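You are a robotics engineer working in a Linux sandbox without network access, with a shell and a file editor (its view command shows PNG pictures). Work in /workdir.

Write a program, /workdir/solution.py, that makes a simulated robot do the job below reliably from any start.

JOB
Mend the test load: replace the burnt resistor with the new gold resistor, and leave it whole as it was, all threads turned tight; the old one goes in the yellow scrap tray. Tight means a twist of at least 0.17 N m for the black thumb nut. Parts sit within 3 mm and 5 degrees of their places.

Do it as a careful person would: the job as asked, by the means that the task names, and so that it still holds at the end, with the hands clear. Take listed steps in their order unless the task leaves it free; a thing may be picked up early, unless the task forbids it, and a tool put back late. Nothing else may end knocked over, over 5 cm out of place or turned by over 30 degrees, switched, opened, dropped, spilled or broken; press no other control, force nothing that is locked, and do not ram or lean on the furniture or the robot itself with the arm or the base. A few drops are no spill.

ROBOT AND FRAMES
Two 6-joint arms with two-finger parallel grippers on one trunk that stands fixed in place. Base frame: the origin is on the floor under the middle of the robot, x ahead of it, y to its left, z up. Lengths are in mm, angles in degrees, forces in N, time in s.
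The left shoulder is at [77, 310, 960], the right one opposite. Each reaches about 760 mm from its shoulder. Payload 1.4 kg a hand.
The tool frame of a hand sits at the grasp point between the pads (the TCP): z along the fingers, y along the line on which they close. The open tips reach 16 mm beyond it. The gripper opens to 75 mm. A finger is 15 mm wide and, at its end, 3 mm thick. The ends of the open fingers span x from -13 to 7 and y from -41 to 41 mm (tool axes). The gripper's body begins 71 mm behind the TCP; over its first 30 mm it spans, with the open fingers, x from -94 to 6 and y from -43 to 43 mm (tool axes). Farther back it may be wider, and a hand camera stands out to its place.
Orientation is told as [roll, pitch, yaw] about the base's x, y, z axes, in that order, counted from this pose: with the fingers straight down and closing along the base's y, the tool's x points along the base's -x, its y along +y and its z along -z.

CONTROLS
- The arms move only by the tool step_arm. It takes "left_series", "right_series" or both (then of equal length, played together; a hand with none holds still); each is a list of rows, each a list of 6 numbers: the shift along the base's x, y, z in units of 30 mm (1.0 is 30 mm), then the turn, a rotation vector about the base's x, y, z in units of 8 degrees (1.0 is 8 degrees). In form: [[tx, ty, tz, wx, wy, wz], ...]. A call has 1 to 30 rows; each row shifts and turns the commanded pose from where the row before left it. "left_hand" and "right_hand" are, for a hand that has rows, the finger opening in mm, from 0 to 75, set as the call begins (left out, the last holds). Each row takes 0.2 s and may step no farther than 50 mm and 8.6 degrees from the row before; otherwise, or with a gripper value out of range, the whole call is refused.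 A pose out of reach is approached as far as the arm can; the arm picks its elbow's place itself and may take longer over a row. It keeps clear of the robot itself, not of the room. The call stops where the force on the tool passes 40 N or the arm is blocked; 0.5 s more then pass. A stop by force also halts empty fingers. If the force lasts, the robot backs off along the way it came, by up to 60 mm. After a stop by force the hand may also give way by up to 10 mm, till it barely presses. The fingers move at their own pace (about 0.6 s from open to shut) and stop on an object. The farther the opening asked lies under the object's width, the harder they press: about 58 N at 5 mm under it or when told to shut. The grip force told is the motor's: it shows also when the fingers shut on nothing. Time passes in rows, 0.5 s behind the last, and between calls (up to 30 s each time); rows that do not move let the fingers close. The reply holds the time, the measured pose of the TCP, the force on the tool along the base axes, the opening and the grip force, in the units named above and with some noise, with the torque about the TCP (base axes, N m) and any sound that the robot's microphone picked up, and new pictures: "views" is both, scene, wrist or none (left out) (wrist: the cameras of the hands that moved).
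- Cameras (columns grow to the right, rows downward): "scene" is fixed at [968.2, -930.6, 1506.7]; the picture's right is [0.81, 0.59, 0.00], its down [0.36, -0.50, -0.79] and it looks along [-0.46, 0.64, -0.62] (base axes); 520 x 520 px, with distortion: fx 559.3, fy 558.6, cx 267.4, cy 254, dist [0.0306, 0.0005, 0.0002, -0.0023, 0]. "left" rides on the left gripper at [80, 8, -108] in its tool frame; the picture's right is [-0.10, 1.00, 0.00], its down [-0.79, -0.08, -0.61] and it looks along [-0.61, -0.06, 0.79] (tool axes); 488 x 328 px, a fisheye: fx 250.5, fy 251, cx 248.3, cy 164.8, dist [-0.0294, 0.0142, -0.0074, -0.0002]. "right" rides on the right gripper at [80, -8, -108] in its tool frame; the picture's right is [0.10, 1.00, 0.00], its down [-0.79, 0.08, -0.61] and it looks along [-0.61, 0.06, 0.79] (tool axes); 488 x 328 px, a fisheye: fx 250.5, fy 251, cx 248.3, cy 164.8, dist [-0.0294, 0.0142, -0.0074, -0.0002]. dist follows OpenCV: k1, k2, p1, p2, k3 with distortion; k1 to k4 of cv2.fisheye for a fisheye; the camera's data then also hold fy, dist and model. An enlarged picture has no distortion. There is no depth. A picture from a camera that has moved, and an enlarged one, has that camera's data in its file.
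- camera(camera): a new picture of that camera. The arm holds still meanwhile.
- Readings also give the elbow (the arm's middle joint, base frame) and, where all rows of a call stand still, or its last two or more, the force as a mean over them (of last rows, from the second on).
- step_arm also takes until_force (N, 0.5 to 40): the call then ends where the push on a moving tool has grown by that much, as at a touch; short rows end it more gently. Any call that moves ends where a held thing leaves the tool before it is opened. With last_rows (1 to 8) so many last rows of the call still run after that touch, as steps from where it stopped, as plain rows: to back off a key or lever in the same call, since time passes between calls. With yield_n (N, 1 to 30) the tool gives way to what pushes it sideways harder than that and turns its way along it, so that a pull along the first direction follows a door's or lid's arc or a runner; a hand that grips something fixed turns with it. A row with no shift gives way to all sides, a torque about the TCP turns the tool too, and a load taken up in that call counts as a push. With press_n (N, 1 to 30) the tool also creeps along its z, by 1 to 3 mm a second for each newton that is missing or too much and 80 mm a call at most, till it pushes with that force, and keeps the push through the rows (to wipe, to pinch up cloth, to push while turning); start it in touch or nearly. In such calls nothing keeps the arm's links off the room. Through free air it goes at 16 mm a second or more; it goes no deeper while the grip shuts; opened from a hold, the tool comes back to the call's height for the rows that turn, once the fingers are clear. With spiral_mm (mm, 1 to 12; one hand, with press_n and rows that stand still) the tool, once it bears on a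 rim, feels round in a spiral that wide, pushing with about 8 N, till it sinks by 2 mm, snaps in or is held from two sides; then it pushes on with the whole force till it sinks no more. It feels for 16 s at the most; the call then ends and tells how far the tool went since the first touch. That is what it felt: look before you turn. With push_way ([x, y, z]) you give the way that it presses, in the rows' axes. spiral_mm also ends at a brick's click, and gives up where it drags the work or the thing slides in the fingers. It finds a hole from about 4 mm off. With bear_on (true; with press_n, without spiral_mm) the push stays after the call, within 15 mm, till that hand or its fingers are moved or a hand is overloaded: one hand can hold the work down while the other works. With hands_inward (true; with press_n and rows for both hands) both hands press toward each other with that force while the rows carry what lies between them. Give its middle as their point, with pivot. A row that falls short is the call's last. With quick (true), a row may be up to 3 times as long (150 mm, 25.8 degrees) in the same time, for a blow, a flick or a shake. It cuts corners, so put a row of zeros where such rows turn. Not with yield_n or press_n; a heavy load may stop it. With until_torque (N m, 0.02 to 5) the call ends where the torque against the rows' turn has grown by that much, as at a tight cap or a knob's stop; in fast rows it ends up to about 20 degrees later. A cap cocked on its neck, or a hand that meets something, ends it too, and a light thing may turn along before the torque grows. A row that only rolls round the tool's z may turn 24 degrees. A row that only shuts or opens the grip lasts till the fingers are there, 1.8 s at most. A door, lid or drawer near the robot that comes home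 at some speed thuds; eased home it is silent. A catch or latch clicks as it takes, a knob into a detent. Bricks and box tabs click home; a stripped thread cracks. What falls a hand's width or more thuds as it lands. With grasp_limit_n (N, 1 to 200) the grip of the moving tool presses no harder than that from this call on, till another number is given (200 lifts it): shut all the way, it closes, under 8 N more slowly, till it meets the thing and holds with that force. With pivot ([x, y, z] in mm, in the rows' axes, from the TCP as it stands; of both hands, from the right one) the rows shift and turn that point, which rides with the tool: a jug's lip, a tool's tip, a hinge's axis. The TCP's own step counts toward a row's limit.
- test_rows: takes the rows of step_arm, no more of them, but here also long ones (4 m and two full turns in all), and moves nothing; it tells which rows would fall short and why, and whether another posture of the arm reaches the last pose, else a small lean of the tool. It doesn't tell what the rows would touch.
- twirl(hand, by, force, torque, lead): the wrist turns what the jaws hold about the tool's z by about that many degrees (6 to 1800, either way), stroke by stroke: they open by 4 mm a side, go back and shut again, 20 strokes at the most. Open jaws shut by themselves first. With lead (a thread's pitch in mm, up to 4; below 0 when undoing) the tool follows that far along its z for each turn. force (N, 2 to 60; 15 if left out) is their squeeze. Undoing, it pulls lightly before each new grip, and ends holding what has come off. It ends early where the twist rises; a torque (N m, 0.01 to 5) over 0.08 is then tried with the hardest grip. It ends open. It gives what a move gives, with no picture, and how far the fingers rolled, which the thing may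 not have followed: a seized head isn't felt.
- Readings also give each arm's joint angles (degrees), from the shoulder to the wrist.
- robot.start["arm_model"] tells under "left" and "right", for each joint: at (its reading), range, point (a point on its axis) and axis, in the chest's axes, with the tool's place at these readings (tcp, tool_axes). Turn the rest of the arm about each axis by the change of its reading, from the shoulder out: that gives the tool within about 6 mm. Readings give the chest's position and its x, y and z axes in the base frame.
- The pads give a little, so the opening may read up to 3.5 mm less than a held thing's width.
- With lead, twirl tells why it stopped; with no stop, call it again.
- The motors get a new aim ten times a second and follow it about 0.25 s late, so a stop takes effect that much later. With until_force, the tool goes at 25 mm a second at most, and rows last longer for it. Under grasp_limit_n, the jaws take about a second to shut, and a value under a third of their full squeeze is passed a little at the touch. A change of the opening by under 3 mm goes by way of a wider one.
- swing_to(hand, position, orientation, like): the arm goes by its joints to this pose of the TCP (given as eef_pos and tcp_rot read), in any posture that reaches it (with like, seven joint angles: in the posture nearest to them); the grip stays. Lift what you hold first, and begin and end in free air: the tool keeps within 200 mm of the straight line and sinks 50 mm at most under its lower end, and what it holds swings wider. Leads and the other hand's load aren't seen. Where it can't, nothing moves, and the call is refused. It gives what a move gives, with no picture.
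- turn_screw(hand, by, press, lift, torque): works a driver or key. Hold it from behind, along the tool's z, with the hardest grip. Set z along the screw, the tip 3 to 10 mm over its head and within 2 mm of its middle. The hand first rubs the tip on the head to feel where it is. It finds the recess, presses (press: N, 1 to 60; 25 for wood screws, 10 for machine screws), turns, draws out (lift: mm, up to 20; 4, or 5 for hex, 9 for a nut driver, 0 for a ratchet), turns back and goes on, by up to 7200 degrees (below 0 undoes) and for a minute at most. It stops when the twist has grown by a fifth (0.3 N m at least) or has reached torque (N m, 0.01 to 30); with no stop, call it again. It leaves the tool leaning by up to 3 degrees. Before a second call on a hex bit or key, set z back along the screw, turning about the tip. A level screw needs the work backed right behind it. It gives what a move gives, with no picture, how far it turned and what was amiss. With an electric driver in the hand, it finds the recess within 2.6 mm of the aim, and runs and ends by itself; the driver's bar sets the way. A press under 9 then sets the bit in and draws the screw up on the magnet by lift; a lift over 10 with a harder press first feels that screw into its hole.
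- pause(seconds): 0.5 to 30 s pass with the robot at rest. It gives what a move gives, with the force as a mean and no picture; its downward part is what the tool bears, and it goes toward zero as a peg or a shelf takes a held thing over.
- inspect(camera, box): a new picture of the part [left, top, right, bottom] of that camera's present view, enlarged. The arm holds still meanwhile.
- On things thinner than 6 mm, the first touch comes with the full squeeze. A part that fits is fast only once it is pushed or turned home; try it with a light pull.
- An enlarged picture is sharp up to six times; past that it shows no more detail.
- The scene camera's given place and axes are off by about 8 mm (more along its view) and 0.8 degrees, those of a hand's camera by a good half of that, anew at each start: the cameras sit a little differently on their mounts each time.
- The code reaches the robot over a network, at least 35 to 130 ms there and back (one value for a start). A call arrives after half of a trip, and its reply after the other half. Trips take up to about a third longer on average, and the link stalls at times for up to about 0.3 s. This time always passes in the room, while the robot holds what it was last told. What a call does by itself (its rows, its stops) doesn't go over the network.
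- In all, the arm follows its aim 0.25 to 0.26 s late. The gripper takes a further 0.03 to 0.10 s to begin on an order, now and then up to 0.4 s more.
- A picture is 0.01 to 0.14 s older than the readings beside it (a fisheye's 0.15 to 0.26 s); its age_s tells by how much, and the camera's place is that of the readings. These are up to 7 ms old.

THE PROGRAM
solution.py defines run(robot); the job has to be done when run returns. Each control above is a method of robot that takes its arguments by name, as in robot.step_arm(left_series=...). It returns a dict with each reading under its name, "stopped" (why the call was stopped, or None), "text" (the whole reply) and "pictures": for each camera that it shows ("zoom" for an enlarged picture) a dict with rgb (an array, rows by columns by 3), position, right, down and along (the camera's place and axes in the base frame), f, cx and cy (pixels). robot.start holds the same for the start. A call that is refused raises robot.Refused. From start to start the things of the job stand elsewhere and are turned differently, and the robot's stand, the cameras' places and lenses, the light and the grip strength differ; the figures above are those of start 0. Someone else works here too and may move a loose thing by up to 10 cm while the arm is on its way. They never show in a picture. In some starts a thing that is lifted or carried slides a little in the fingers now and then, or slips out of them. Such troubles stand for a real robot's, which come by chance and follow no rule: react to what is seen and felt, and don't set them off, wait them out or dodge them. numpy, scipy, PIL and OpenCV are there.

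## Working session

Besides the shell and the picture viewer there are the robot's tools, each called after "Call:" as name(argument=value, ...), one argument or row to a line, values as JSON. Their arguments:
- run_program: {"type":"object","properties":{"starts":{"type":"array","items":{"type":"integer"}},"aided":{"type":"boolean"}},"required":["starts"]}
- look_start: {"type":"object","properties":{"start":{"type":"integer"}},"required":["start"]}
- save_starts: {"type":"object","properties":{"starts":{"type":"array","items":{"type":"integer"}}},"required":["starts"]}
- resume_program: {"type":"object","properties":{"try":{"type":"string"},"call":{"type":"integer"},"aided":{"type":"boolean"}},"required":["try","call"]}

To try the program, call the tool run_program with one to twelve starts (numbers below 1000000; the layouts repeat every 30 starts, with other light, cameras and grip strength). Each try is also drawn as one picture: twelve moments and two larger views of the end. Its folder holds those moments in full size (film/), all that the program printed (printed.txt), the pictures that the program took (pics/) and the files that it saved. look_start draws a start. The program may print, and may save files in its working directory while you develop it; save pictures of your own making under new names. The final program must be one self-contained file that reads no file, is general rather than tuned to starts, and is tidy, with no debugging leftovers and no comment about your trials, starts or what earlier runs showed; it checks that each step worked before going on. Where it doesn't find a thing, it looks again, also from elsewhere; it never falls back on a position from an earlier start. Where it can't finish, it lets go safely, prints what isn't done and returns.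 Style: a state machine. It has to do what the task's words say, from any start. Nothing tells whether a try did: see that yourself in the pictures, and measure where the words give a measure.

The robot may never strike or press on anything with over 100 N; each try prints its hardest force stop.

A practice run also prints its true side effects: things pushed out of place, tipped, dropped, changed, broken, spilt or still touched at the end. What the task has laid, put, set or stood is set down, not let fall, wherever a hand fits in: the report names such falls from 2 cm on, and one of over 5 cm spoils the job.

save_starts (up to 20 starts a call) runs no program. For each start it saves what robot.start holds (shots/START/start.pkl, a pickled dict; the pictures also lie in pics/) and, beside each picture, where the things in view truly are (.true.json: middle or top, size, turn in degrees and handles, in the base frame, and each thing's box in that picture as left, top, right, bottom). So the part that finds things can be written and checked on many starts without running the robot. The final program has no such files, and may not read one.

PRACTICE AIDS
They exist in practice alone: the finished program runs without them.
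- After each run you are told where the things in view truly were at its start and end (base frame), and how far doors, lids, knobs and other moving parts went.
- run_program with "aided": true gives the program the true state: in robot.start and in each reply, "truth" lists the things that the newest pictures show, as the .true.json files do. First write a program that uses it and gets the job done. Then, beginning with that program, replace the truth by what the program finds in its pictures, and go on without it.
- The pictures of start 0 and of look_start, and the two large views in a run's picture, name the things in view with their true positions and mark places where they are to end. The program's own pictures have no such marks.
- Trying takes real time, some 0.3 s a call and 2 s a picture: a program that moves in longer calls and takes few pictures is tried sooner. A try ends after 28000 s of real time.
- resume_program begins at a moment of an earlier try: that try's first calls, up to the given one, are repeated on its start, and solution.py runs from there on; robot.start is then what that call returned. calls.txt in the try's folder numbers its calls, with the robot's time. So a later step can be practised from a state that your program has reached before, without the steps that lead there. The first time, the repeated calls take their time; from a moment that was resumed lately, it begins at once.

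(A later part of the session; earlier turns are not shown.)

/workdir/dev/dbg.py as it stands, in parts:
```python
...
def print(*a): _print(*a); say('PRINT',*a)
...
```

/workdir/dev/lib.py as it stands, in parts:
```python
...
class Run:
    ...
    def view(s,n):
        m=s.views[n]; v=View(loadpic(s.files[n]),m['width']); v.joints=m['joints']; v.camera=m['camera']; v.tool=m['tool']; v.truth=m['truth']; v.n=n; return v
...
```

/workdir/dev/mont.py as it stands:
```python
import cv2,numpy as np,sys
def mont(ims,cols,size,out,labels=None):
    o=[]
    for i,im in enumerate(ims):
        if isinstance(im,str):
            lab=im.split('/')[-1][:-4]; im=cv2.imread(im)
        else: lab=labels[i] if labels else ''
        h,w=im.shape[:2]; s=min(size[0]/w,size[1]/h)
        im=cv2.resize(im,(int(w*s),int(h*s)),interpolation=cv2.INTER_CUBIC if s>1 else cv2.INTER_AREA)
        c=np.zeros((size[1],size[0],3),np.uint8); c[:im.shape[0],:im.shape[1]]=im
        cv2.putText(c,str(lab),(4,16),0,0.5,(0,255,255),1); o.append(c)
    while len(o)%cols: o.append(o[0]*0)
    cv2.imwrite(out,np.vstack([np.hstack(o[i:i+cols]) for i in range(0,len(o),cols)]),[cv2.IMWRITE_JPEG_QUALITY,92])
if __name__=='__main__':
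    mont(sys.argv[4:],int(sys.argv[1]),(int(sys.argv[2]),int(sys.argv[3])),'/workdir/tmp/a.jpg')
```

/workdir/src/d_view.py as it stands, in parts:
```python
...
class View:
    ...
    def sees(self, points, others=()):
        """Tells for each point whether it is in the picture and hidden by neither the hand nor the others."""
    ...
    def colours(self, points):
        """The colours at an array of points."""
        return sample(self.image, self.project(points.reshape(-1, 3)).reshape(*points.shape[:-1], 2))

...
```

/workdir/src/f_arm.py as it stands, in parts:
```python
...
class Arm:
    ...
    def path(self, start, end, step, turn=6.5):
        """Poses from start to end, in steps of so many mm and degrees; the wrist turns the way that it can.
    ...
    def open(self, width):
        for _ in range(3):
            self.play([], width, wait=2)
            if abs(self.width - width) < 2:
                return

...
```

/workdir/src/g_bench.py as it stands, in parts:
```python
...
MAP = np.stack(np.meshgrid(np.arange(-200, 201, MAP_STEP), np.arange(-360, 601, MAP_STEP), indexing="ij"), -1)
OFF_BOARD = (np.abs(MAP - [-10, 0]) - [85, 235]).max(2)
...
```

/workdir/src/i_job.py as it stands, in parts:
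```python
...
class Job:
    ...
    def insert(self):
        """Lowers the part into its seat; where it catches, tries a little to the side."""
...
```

```bash
cd /workdir; cat dev/mock.py; cat dev/dbg.py; cat dev/drops.py; cat dev/extra.py; cat dev/lib.py
```

```text
"""kinematic mock with oracle fits: checks logic, reach and clearances"""
import sys; sys.path.insert(0,'/workdir/dev')
from lib import *
import lib, tab, traceback
rng=np.random.default_rng(0)
class Ob:
    def __init__(s,name,shape,place,col): s.name,s.shape,s.place,s.col=name,shape,place,np.array(col,float); s.fixed=None; s.turns=0
class Mock:
    class Refused(Exception): pass
    def __init__(s,n,verbose=False):
        s.start=pickle.load(open(f'/workdir/shots/{n}/start.pkl','rb')); T=tab.truth(n); s.verbose=verbose
        c=np.array([t for t in T if t['name']=='red vented cover'][0]['centre']); s.W=W=flat(c[0],c[1],800)
        g=[t for t in T if t['name']=='gold resistor' and t['centre'][2]!=826][0]; y=[t for t in T if t['name']=='yellow scrap tray']
        R=rot([0,0,g['yaw']+90])
        if g['tilt']>45: R=R@rot([90*(1 if n%4 else -1),0,0])
        elif g['tilt']:
            out=np.array([-1,0,0]) if g['centre'][0]-c[0]<-60 else np.array([1,0,0]) if g['centre'][0]-c[0]>60 else np.array([0,1,0])
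            R=rot(np.cross(UP,out)*g['tilt'])@R
        G,K=(220,170,40),(30,30,30)
        s.obs=[Ob('nutL',NUT,W@flat(0,72,55),K),Ob('nutR',NUT,W@flat(0,-72,55),K),Ob('cover',COVER,W@flat(0,0,52),(210,70,60)),Ob('sink',SINK,W@flat(0,0,36),K),
               Ob('burnt',BURNT,W@flat(0,0,16),(60,48,35)),Ob('spare',RESISTOR,pose(np.array(g['centre'])-10*R[:,2],R),G),
               Ob('tray',Shape(TRAY.solids+[Prism(rectangle(0,0,120,90),0,4)]),flat(*y[0]['centre'][:2],808,y[0]['yaw']+90) if y else W@flat(0,-175,8),(230,200,30))]
        s.O={o.name:o for o in s.obs}
        for k in('nutL','nutR'): s.O[k].fixed='thread'
        s.O['burnt'].fixed='snap'
        s.static=[Ob('case',case_shape(()),W,(150,150,155)),Ob('board',BOARD,W,(80,170,165))]+[Ob('gold',RESISTOR,W@flat(0,y,16),G) for y in(-42,42)]
        s.ch={k:Chain(s.start,k) for k in('left','right')}; s.cmd={k:s.ch[k].tool.copy() for k in s.ch}; s.tool=dict(s.cmd); s.q={k:s.ch[k].zero.copy() for k in s.ch}
        s.mount=inverse(s.ch['left'].tool)@camera_pose(s.start['pictures']['left']); s.w=75.; s.heard=None; s.held=None; s.t=0; s.n=0; s.pics=0; s.mz=0; s.bad=set(); s.mingap=(99,'')
        s.lens=View(s.start['pictures']['left'],0)
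    def reply(s,**k):
        s.n+=1; r=dict(stopped=None,text='',clock=s.t,heard=s.heard,**k); s.heard=None
        for a in s.ch:
            T=s.tool[a]; y,l,ro=hand_angles(T); q=np.zeros(7); q[MOVING_JOINTS]=s.q[a]
            r.update({a+'_eef_pos':T[:3,3],a+'_tcp_rot':[ro,-l,y],a+'_joint angles':q,a+'_width':s.w,a+'_grip_force':20*(s.held is not None),a+'_wrist_force':[0,0,0],a+'_moment':[0,0,s.mz]})
        return r
    def support(s,o,P):
        L=inverse(s.W)@P; x,y=L[:2,3]
        if abs(x)<3 and o.name.startswith('nut') and abs(abs(y)-72)<3: return 861
        if abs(x)<3 and abs(y)<3: return 800+{'cover':52,'sink':36,'spare':16,'burnt':16}[o.name]
        if (abs((inverse(s.O['tray'].place)@P)[:2,3])<[57,42]).all(): return s.O['tray'].place[2,3]+4
        return 808 if abs(x+10)<85 and abs(y)<235 else 800
    def step_arm(s,left_series=None,right_series=None,left_hand=None,quick=False,grasp_limit_n=None):
        a='left' if left_series else 'right'; rows=np.array(left_series or right_series)*np.repeat([30,8],3)
        assert len(rows)<=30
        if grasp_limit_n: s.lim=grasp_limit_n
        for r in rows:
            if length(r[:3])>50*(3 if quick else 1) or length(r[3:])>8.6*(3 if quick else 1): raise Exception(f'row too long {r}')
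        if left_hand is not None:
            if left_hand>0 and s.held:
                o=s.held; s.held=None
                if not o.fixed:
                    p=Part('',o.shape,0,0); p.place=o.place; up=resting(p)[:3,2]; m=apply(o.place,o.shape.corners.mean(0)); ax=np.cross(up,UP)
                    if length(ax)>1e-6: o.place=about(m,unit(ax)*np.degrees(np.arcsin(length(ax))))@o.place
                    fall=apply(o.place,o.shape.corners)[:,2].min()-s.support(o,o.place); o.place=raised(o.place,-fall)
                    if fall>3: s.bad.add(f'fall {o.name} {fall:.0f}')
            if left_hand>0 or not s.held: s.w=left_hand
            if left_hand==0 and not s.held:
                T=s.tool['left']; g=apply(T,GRIP_POINT); o=min(s.obs[:6],key=lambda o:o.shape.gaps(apply(inverse(o.place),[g]))[0])
                if o.shape.gaps(apply(inverse(o.place),[g]))[0]<0:
                    if o.name=='spare' and not o.fixed: o.place=about(g,wrap(hand_angles(T)[0]-heading(o.place),90)*UP*(tilt(o.place)>45 or abs(wrap(hand_angles(T)[0]-heading(o.place),90))>12))@o.place
                    s.held=o; s.rel=inverse(T)@o.place; s.w=np.ptp(apply(s.rel,o.shape.solids[-1].corners)[:,1])
        for r in rows:
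            s.t+=.2; old=s.tool[a]; s.cmd[a]=moved(s.cmd[a],r); qc=s.ch[a].solve(s.cmd[a],s.q[a]); T=s.ch[a].place(np.clip(s.q[a],qc-JOINT_DRAG*.9,qc+JOINT_DRAG*.9)); o=s.held if a=='left' else None
            if o:
                P=T@s.rel
                if o.fixed=='thread':
                    d=wrap(heading(T)-heading(old)); s.mz=0
                    o.turns+=d/360
                    if o.turns<0: s.mz=min(-o.turns*360*.0155,.9); o.turns=max(o.turns,-(.03 if s.lim<20 else .2))
                    z=855+np.clip(o.turns,0,6); side=length(P[:2,3]-o.place[:2,3])
                    if side>2.5: s.bad.add(f'nut pushed {side:.0f}')
                    o.place=flat(*o.place[:2,3],z)
                    if o.turns>6: o.fixed=None
                    else: T=raised(T,z-P[2,3])
                elif o.fixed=='snap':
                    if P[2,3]-816>3: o.fixed=None; s.heard='pop'
                    else: T=raised(T,816-P[2,3])
                if not o.fixed:
                    d=s.support(o,P)-apply(P,o.shape.corners)[:,2].min()
                    if d>0 and (d<25 and not(o.name=='spare' and s.support(o,P)==808 and tilt(P)>8 and tilt(P)<18)): T=raised(T,d)
                    o.place=T@s.rel
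                    if o.name.startswith('nut') and s.support(o,P)==861 and d>-.1 and wrap(heading(T)-heading(old))<-2: o.fixed='thread'; o.turns=6
                    if o.name=='spare' and s.support(o,P)==816 and d>2: o.fixed='snap'; s.heard='snap'
            q=s.ch[a].solve(T,s.q[a]); assert q is not None
            if (q<s.ch[a].limits[:,0]).any() or (q>s.ch[a].limits[:,1]).any(): s.bad.add('limit '+a)
            s.q[a]=q; s.tool[a]=T
            if a=='left':
                pts=apply(T,hand_probes(round(s.w))); pts=pts[pts[:,2]<900]
                if len(pts):
                    for b in s.obs+s.static:
                        if b is s.held: continue
                        g=b.shape.gaps(apply(inverse(b.place),pts)).min()
                        if g<s.mingap[0]: s.mingap=(round(g,1),b.name,s.n)
                    if pts[:,2].min()<800: s.bad.add('table')
        s.t+=.6
        return s.reply()
    def render(s,pic,size):
        C=s.tool['left']@s.mount; pic=dict(pic,position=C[:3,3],right=C[:3,0],down=C[:3,1],along=C[:3,2],rgb=np.zeros((*size,3),np.uint8))
        v=View(pic,s.w); v.camera=C; px=np.stack(np.meshgrid(np.arange(size[1]),np.arange(size[0])),-1).reshape(-1,2)
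        G=v.on_plane(px,800); D=G-v.eye; t=np.ones(len(px)); col=np.tile([90.,86,80],(len(px),1))
        for o in s.obs+s.static:
            back=inverse(o.place); e=apply(back,v.eye)
            for so in o.shape.solids:
                u=v.project(apply(o.place,Shape([so]).probes(30))); I=np.flatnonzero(((px>=u.min(0)-3)&(px<=u.max(0)+3)).all(1))
                d=D[I]@back[:3,:3].T; rate=d@so.planes[:,:3].T; out=so.planes[:,:3]@e+so.planes[:,3]; cr=-out/np.where(abs(rate)<1e-9,1e-9,rate)
                en=np.where(rate<0,cr,0).max(1); le=np.where(rate>=0,cr,9).min(1); hit=(en<le)&(en<t[I]); J=I[hit]; t[J]=en[hit]; col[J]=o.col
                if o.shape is RESISTOR:
                    p=e+d[hit]*en[hit,None]; ink=(p[:,2]>19.9)&(abs(p[:,1])<4)&(np.sin(p[:,0]*.6+(p[:,0]/14)**2+p[:,1]*.3)>.3)&(p[:,0]<12); col[J[ink]]*=.3
        pic['rgb']=col.reshape(*size,3).astype(np.uint8); s.pics+=1; return pic
    def camera(s,camera): return s.reply(pictures={camera:s.render(s.start['pictures']['left'],(328,488))})
    def inspect(s,camera,box):
        l=s.lens; assert box[2]>box[0] and box[3]>box[1] and min(box)>=0
        u=(np.array([[box[0],box[1]],[box[2],box[3]],[box[0],box[3]],[box[2],box[1]]])-l.centre)/l.focal; r=np.hypot(*u.T)[:,None]+1e-9; u=u/r*np.tan(np.minimum(r,1.1))
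        f=200/np.ptp(u,axis=0).max(); return s.reply(pictures={'zoom':s.render(dict(f=f,cx=-u[:,0].min()*f,cy=-u[:,1].min()*f),tuple((np.ptp(u,axis=0)*f+1).astype(int)[::-1]))})
def oracle(self,shape,guess,spread,others=(),search=0,turn=0,reach=1.5):
    M=lib.M; info=np.diag([100.]*6)
    if not shape.solids: return Fit(np.eye(4),1.,50,info)
    toV=self.camera@inverse(M.tool['left']@M.mount)
    if shape is STUD: return Fit(guess,.9,20,info)
    if len(shape.solids)>8: cands=[M.W]
    else: cands=[o.place for o in M.obs if o.shape is shape or (shape is BLOCK and o.name=='spare') or (shape is TRAY_OUTLINE and o.name=='tray')]
    out=[]
    for P in cands:
        P=toV@P
        if shape is NUT: alts=[P@flat(0,0,0,heading(guess)-heading(P))]
        elif shape is BLOCK: alts=[rolled(P,a,b) for a in(0,90,180,270) for b in(0,180)]
        else: alts=[P,P@flat(0,0,0,180)]
        out+=alts
    P=min(out,key=lambda P:length(difference(guess,P)))
    d=difference(guess,P); n=len(self.visible_edges(shape,P,others))
    if length(d[:3])>search+reach+12 or length(d[3:])>30: return Fit(guess,0.,0,info*0)
    return Fit(moved(P,rng.normal(0,1,6)*.05),.9,n,info)
View.fit=oracle
def one(n,verbose):
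    M=lib.M=Mock(n); t0=time.time(); job=Job(M); trace=[]
    orig=job.finish
    for name in [k for k,f in vars(Job).items() if callable(f) and k in('approach','carry','let_go','recover','tighten')]:
        def w(f=getattr(job,name),name=name):
            r=f()
            if name=='carry': trace.append(f"{job.part.name[:5]}>{job.goal[:2,3].round().astype(int)}{heading(job.goal):.0f}/{hand_angles(job.goal@inverse(job.part.hold))[:2].round().astype(int)}")
            if name=='tighten': trace.append(f'swing{job.swing.high-job.swing.low:.0f}' if job.swing else '')
            if verbose: print(name,M.n,job.agenda[0].words)
            return r
        setattr(job,name,w)
    try: job.run()
    except Exception: traceback.print_exc()
    L={o.name:inverse(M.W)@o.place for o in M.obs}
    print(n,'calls',M.n,'pics',M.pics,'t',round(M.t),'cpu',round(time.time()-t0),M.bad,M.mingap,'spare',L['spare'][:3,3].round(1),round(heading(L['spare'])),'nuts',[round(M.O[k].turns,2) for k in('nutL','nutR')]); print('   ',' '.join(trace),flush=True)
if __name__=='__main__':
    for n in sys.argv[1:]:
        if n!='v': one(int(n),'v' in sys.argv)


# ---- dev-only logging
import pickle as _pk, time as _tm, os as _os, sys as _sys, glob as _glob, json as _json
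DBG={'views':[],'calls':[],'fits':[]}
_G=globals(); CAP=1500
class _Spy:
    def __init__(s,r): s._r=r; s.n=0
    def __getattr__(s,k):
        a=getattr(s._r,k)
        if not callable(a) or k=='Refused': return a
        def f(**kw):
            if DBG.get('clock',0)>CAP or _os.path.exists('/workdir/tmp/ABORT') or _os.path.exists('ABORT'): raise RuntimeError('aborted')
            r=a(**kw); s.n+=1
            if 'truth' in r: DBG['truth']=r['truth']
            DBG['n']=s.n; DBG['clock']=r.get('clock',DBG.get('clock'))
            DBG['calls'].append((k,kw,{a:b for a,b in r.items() if a not in('pictures','text')}))
            if r.get('stopped'): say('STOP',r['stopped'][:250])
            if r.get('heard'): say('SOUND',r['heard'],'|',[l for l in r['text'].split('\n') if 'heard' in l or 'sound' in l])
            return r
        return f
_log=open('log.txt','w')
def say(*a):
    np.set_printoptions(precision=2,suppress=True,linewidth=200)
    _print(f"[{DBG.get('n',0)} {DBG.get('clock',0)}]",*[round(float(x),2) if isinstance(x,(float,np.floating)) else x for x in a],file=_log,flush=True)
_print=print
def print(*a): _print(*a); say('PRINT',*a)
_view=Arm.view
def _v(self,picture):
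    v=_view(self,picture); v.n=DBG.get('n',0)
    DBG['views'].append(dict(n=v.n,joints=v.joints,width=self.width,camera=v.camera,tool=v.tool,truth=DBG.get('truth')))
    return v
Arm.view=_v
def _name(shape):
    if len(shape.solids)>8: return 'case%d'%len(shape.solids)
    return next((n for n,s in _G.items() if s is shape and n.isupper()),'tips')
_fit=View.fit
def _f(self,shape,guess,spread,others=(),*a,**k):
    r=_fit(self,shape,guess,spread,others,*a,**k); name=_name(shape)
    DBG['fits'].append((getattr(self,'n',0),name,guess,r.pose,r.support,r.count,self.camera.copy(),spread,[(_name(s),p) for s,p in others],a,k))
    say('  fit',name,r.pose[:3,3],rotvec(r.pose),'d',difference(guess,r.pose)[:3],'sup',r.support,r.count)
    return r
View.fit=_f
_drive=Arm.drive
def _p(self,plan,opening=None,**k):
    _drive(self,plan,opening,**k); f=_sys._getframe(1); who=[]
    while f and len(who)<2:
        if f.f_code.co_name!='play': who.append(f.f_code.co_name)
        f=f.f_back
    say('  ','.'.join(who[::-1]),'at',self.point.round(1),hand_angles(self.tool).round(),'err',difference(self.calibration.tool(self.aim),self.tool).round(1),'F',self.force,'M',self.moment,'w',self.width,self.squeeze)
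Arm.drive=_p
def nuts_true(): return [(t['centre'],t.get('yaw'),t.get('tilt')) for t in DBG.get('truth') or [] if 'nut' in t['name']]
_tw=Swing.twist
def _t(self):
    r=_tw(self); say('   twist %.3f'%r,nuts_true()); return r
Swing.twist=_t
def _consts(): return {n:o for n,o in _G.items() if isinstance(o,(type,Shape)) and not n.startswith('_') or n.startswith('is_')}
class _P(_pk.Pickler):
    def persistent_id(s,o):
        if isinstance(o,_Spy): return 'robot'
        if isinstance(o,np.ndarray) and o.shape==(328,488,4): return 'image'
        return s.ids.get(id(o))
class _U(_pk.Unpickler):
    def persistent_load(s,k): return s.robot if k=='robot' else np.zeros((328,488,4),np.float32) if k=='image' else _G[k]
STATES=[n for n,f in vars(Job).items() if callable(f) and n not in('__init__','run','align','check_hold','hover','comes_free','takes_off','poised') and f.__code__.co_argcount==1]
def _wrap(n):
    f=getattr(Job,n)
    def g(self):
        say('STATE',n,'|',self.agenda[0].words,'tries',self.tries)
        _os.makedirs('ckpt',exist_ok=True)
        with open('ckpt/%04d_%s.pkl'%(DBG.get('n',0),n),'wb') as o:
            p=_P(o); p.ids={id(v):k for k,v in _consts().items()}; p.dump(self)
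        if n=='finish': _pk.dump(DBG,open('dbg.pkl','wb')); say('TRUTH',[(t['name'][:9],t['centre'],t.get('yaw'),t.get('tilt')) for t in DBG.get('truth') or [] if 'centre' in t and any(w in t['name'] for w in('nut','resistor','sink','cover','case','kit board','tray'))])
        if _os.path.exists('/workdir/tmp/ABORT') or _os.path.exists('ABORT'): raise RuntimeError('aborted')
        return f(self)
    g.__name__=n; setattr(Job,n,g)
START=int(_os.getcwd().split('start')[-1].split('_')[0]) if 'start' in _os.getcwd() else -1
if _os.path.exists('/workdir/dev/extra.py'): exec(open('/workdir/dev/extra.py').read())
for _n in STATES: _wrap(_n)
def run(robot):
    spy=_Spy(robot)
    try:
        if robot.start.get('clock',0)>0:
            path=open('/workdir/dev/resume.txt').read().strip(); u=_U(open(path,'rb')); u.robot=spy; job=u.load()
            n,state=_os.path.basename(path)[:-4].split('_',1); spy.n=DBG['n']=int(n)
            first=[getattr(job,state)]; begin=job.begin
            job.begin=lambda: (delattr(job,'begin'),first[0])[1]
            job.run()
        else: Job(spy).run()
    except Exception:
        import traceback; t=traceback.format_exc(); say(t); print('CRASH',t[-300:])
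    finally: _pk.dump(DBG,open('dbg.pkl','wb'))
# forced drops: DROPS = {step words prefix: count}
_rng=np.random.default_rng(START+SEED)
_travel=Bench.travel; _run=Job.run
def _jr(self): _G['JOB']=self; _run(self)
Job.run=_jr
def _tr(self,target,opening=None):
    job=JOB; part=job.part; arm=self.arm; who=_sys._getframe(1).f_code.co_name
    key=next((k for k in DROPS if job.agenda[0].words.startswith(k) and DROPS[k]>0),None)
    if key is None or part is None or part.hold is None or who not in('carry','start_thread') or length((target-arm.tool)[:2,3])<45: return _travel(self,target,opening)
    if part is self.spare and key.startswith('fit') and length((job.goal-part.seat)[:3,3])>1 and _rng.random()<.85: return _travel(self,target,opening)
    if part.shape is NUT and DBG.get('rolling') and _rng.random()<.85: return _travel(self,target,opening)
    DROPS[key]-=1; job.tries=0
    play=arm.play
    def p(path,opening=None,wait=0,**k):
        del arm.play
        xy=np.array([apply(t,GRIP_POINT)[:2] for t in path]); s=np.hypot(*(xy-xy[0]).T); f=_rng.uniform(.1,.97); k0=max(1,int(np.argmax(s>=f*s.max())))
        if k0>1: arm.play(path[:k0-1])
        y,l,r=hand_angles(path[k0-1]); big=25 if part.small else 6; t=hand_at(apply(path[k0-1],GRIP_POINT),y,np.clip(l+_rng.uniform(-big,big*.6),-10,46),r+_rng.uniform(-big,big)*.4)
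        if _rng.random()<.6 and arm.margin(t)>-5: arm.go(t)
        say('DROP',part.name,'from',self.where(part)[:3,3],'tilt',tilt(self.where(part)))
        rest=[pose(apply(q,GRIP_POINT)-arm.point)@arm.tool for q in path[k0:k0+3]]
        rest=[raised(q,max(0,arm.tool[2,3]-q[2,3])) for q in rest]
        try: arm.play(rest+[arm.tool]*(not rest),min(arm.width+16,75))
        except Setback: arm.open(min(arm.width+16,75))
        arm.go(arm.above(arm.tool,35)); arm.shut(40)
        raise Setback('forced drop')
    arm.play=p
    try: _travel(self,target,opening)
    finally: arm.__dict__.pop('play',None)
Bench.travel=_tr
_find=Bench.find
def _fi(self,part,*a):
    key={'lef':'nut','rig':'nut','cov':'cover','hea':'sink','bur':'burnt','new':'gold','scr':'yellow'}[part.name[:3]]
    try: _find(self,part,*a)
    finally:
        T=DBG.get('truth') or []; c=[t['centre'] for t in T if t['name']=='test load case'] or [DBG.get('case',[0,0,0])]; DBG['case']=c[0]
        say('FOUND',part.name,None if part.place is None else (apply(part.place,part.shape.corners.mean(0)).round(1),round(heading(part.place)),round(tilt(part.place))),'TRUE',[(np.subtract(t['centre'],[c[0][0],c[0][1],800]).tolist(),t['yaw'],t['tilt']) for t in T if key in t['name'] and 'centre' in t and t['centre'][2]!=826])
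Bench.find=_fi
SEED=0
DROPS={0:{'take off the left':4,'take off the right':8},5:{'take off the left':2,'take off the right':8},14:{'take off the left':1,'fit the left':4,'fit the right':6},
       6:{'take off the cover':5,'take out the heat':5,'put the burnt':3},3:{'take out the heat':6,'put the burnt':6},22:{'put the burnt':8,'fit the new':5},
       10:{'fit the new':10},28:{'fit the new':10},29:{'fit the heat':6,'fit the cover':6},2:{'take off the cover':3,'fit the new':3,'fit the heat':3,'fit the cover':3},
       16:{'fit the heat':2,'fit the cover':2,'fit the right':3},18:{'fit the new':2,'fit the cover':3}}.get(START,{})
exec(open('/workdir/dev/drops.py').read())
import glob,json,pickle,os,sys,time
sys.path[:0]=['/workdir/dev','/workdir']
from mont import mont
for f in sorted(glob.glob('/workdir/src/[a-z]_*.py')): exec(compile(open(f).read(),f,'exec'))
np.set_printoptions(precision=2,suppress=True,linewidth=200)
def loadpic(f):
    f=f[:-4] if f.endswith('.png') else f
    d=json.load(open(f+'.json')); d['rgb']=cv2.imread(f+'.png')[:,:,::-1].copy(); return d
def overlay(v,items,k=1,others=(),gain=1.):
    items=[(*i,others)[:3] for i in items]
    im=cv2.resize(np.clip(255*(v.image[:,:,2::-1]/255)**(1/gain),0,255).astype(np.uint8),None,fx=k,fy=k,interpolation=cv2.INTER_CUBIC)
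    for j,(shape,place,others) in enumerate(items):
        rows=shape.edges(apply(inverse(place),v.eye)); P=apply(place,rows[:,:3]); ok=v.sees(P,others)
        for u,o in zip(v.project(P),ok):
            if o: cv2.circle(im,tuple(np.round(((u+.5)*k-.5)*16).astype(int)),12,[(0,255,0),(255,0,255),(255,255,0),(0,128,255)][j%4],-1,cv2.LINE_AA,4)
    return im
def shape_of(n): return case_shape(() if n=='case10' else (-42,42)) if n.startswith('case') else globals().get(n)
class Run:
    def __init__(s,d):
        s.d='/workdir/runs/'+d; s.D=pickle.load(open(s.d+'/dbg.pkl','rb')); s.views={v['n']:v for v in s.D['views']}
        num=lambda f:int(os.path.basename(f).split('_')[0])
        fs=sorted([f for f in glob.glob(s.d+'/pics/*.png') if num(f)>0],key=num); s.files=dict(zip(sorted(s.views)[::-1],fs[::-1]))
        s.start=int(d.split('start')[1])
    def view(s,n):
        m=s.views[n]; v=View(loadpic(s.files[n]),m['width']); v.joints=m['joints']; v.camera=m['camera']; v.tool=m['tool']; v.truth=m['truth']; v.n=n; return v
    def fits(s,n=None,name=None): return [f for f in s.D['fits'] if (n is None or f[0]==n) and (name is None or f[1]==name)]
    def over(s,n,k=1,gain=1.):
        v=s.view(n); fs=s.fits(n)
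        if fs: v.tool=fs[-1][6]@inverse(v.camera)@v.tool; v.camera=fs[-1][6]
        return overlay(v,[(shape_of(f[1]),f[3],[(shape_of(n),p) for n,p in f[8]] if len(f)>8 else ()) for f in fs if shape_of(f[1])],k,gain=gain)
    def calls(s,a,b):
        for i,(k,kw,r) in enumerate(s.D['calls'][a-1:b],a):
            if 'left_eef_pos' in r: print(i,k,len(kw.get('left_series',[])),(np.sum(kw.get('left_series',[[0]*6]),0)*np.repeat([30,8],3)).round(1),r['left_eef_pos'],r['left_tcp_rot'],np.array(r['left_joint angles'])[MOVING_JOINTS].round(0),r['left_wrist_force'],r['left_width'],(r['stopped'] or '')[:40])
class Unp(pickle.Unpickler):
    def persistent_load(s,k): return None if k=='robot' else np.zeros((328,488,4),np.float32) if k=='image' else globals()[k]
def ckpt(run,n):
    fs=sorted(glob.glob(f'/workdir/runs/{run}/ckpt/*.pkl')); f=[f for f in fs if int(os.path.basename(f)[:4])<=n][-1]
    return Unp(open(f,'rb')).load()
def hand_probes(w): return np.vstack([finger_probes(w),WRIST.probes(12)])
```

```bash
cd /workdir; cat dev/ed.py dev/vs.py dev/mall.sh dev/mk.sh; cat > tmp/t1.py <<'E'
import sys; sys.path.insert(0,'/workdir/dev')
from lib import *
for s in (0,5,3,22,18,6):
    R=Run(f'016_start{s}'); out=[]
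    for n in sorted(R.views):
        d=json.load(open(R.files[n][:-4]+'.json'))
        if d.get('model')!='fisheye': continue
        v=R.view(n); P=np.dstack([MAP,np.zeros(MAP.shape[:2])])[::3,::3]
        ok=v.sees(P.reshape(-1,3)).reshape(P.shape[:2])&(OFF_BOARD[::3,::3]>10)&(abs(P[...,0])<135)
        if ok.sum()>50: out.append(np.median(v.colours(P)[ok][:,:3],0))
    out=np.array(out); print(s,len(out),out[1].round(),np.percentile(out,[5,50,95],axis=0).round().tolist())
E
python3 tmp/t1.py
```

```text
def sub(f,a,b,n=1):
    f={'a':'src/a_geom.py','b':'src/b_shapes.py','c':'src/c_parts.py','d':'src/d_view.py','e':'src/e_chain.py','f':'src/f_arm.py','g':'src/g_bench.py','h':'src/h_swing.py','i':'src/i_job.py'}.get(f,f)
    s=open(f).read(); assert s.count(a)>=1,(f,a); assert n==0 or s.count(a)==n,(f,a,s.count(a)); open(f,'w').write(s.replace(a,b))
def block(f,a,b,new):
    f={'a':'src/a_geom.py','b':'src/b_shapes.py','c':'src/c_parts.py','d':'src/d_view.py','e':'src/e_chain.py','f':'src/f_arm.py','g':'src/g_bench.py','h':'src/h_swing.py','i':'src/i_job.py'}.get(f,f)
    s=open(f).read(); assert s.count(a)==1,(a,s.count(a)); i=s.index(a); j=s.index(b,i) if b else len(s); open(f,'w').write(s[:i]+new+s[j:])
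import sys; sys.path.insert(0,'/workdir/dev')
from lib import *
# vs.py cols size gain run:n ... (best fit only)
cols,sz,gain=int(sys.argv[1]),int(sys.argv[2]),float(sys.argv[3]); ims=[]; names=[]; RS={}
for a in sys.argv[4:]:
    r,n=a.split(':'); r=r if '_' in r else '016_start'+r; R=RS.setdefault(r,None) or Run(r); RS[r]=R
    n=max(k for k in R.views if k<=int(n)); v=R.view(n); fs=[f for f in R.fits(n) if shape_of(f[1])]
    if fs: v.tool=fs[-1][6]@inverse(v.camera)@v.tool; v.camera=fs[-1][6]
    fs=sorted(fs,key=lambda f:-f[4]*f[5])[:1]
    ims.append(overlay(v,[(shape_of(f[1]),f[3],[(shape_of(n),p) for n,p in f[8]]) for f in fs],2 if v.image.shape[0]<400 else 1,gain=gain)); names.append(f'{r[9:]}:{n}'+''.join(' %.2f'%f[4] for f in fs))
mont(ims,cols,(sz,int(sz*.8)),'tmp/a.jpg',names)
#!/bin/sh
cd /workdir; mkdir -p tmp/m; echo "$@" | tr ' ' '\n' | OMP_NUM_THREADS=1 xargs -P2 -I{} sh -c 'timeout 900 python dev/mock.py {} > tmp/m/{}.txt 2>&1'; for n in "$@"; do tail -n 12 tmp/m/$n.txt | cut -c1-420; done
#!/bin/sh
cd /workdir; cat src/[a-z]_*.py dev/dbg.py > solution.py; python -c "import ast;ast.parse(open('solution.py').read())"
0 99 [78. 75. 68.] [[72.0, 69.0, 63.0], [80.0, 77.0, 70.0], [88.0, 85.0, 78.0]]
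5 80 [65. 60. 53.] [[56.0, 52.0, 46.0], [65.0, 60.0, 54.0], [72.0, 67.0, 61.0]]
3 22 [67. 61. 53.] [[61.0, 55.0, 46.0], [64.0, 57.0, 50.0], [70.0, 63.0, 54.0]]
22 31 [79. 78. 74.] [[66.0, 64.0, 61.0], [73.0, 71.0, 67.0], [81.0, 80.0, 75.0]]
18 70 [56. 54. 46.] [[56.0, 54.0, 47.0], [62.0, 60.0, 52.0], [67.0, 66.0, 57.0]]
6 27 [66. 61. 51.] [[64.0, 59.0, 50.0], [74.0, 68.0, 58.0], [80.0, 73.0, 63.0]]
```

```bash
cd /workdir; python3 dev/vs.py 5 300 1.6 0:98 0:102 0:105 0:177 5:93 14:461 14:464 0:333 0:340 14:87
```

```text
(no output)
```

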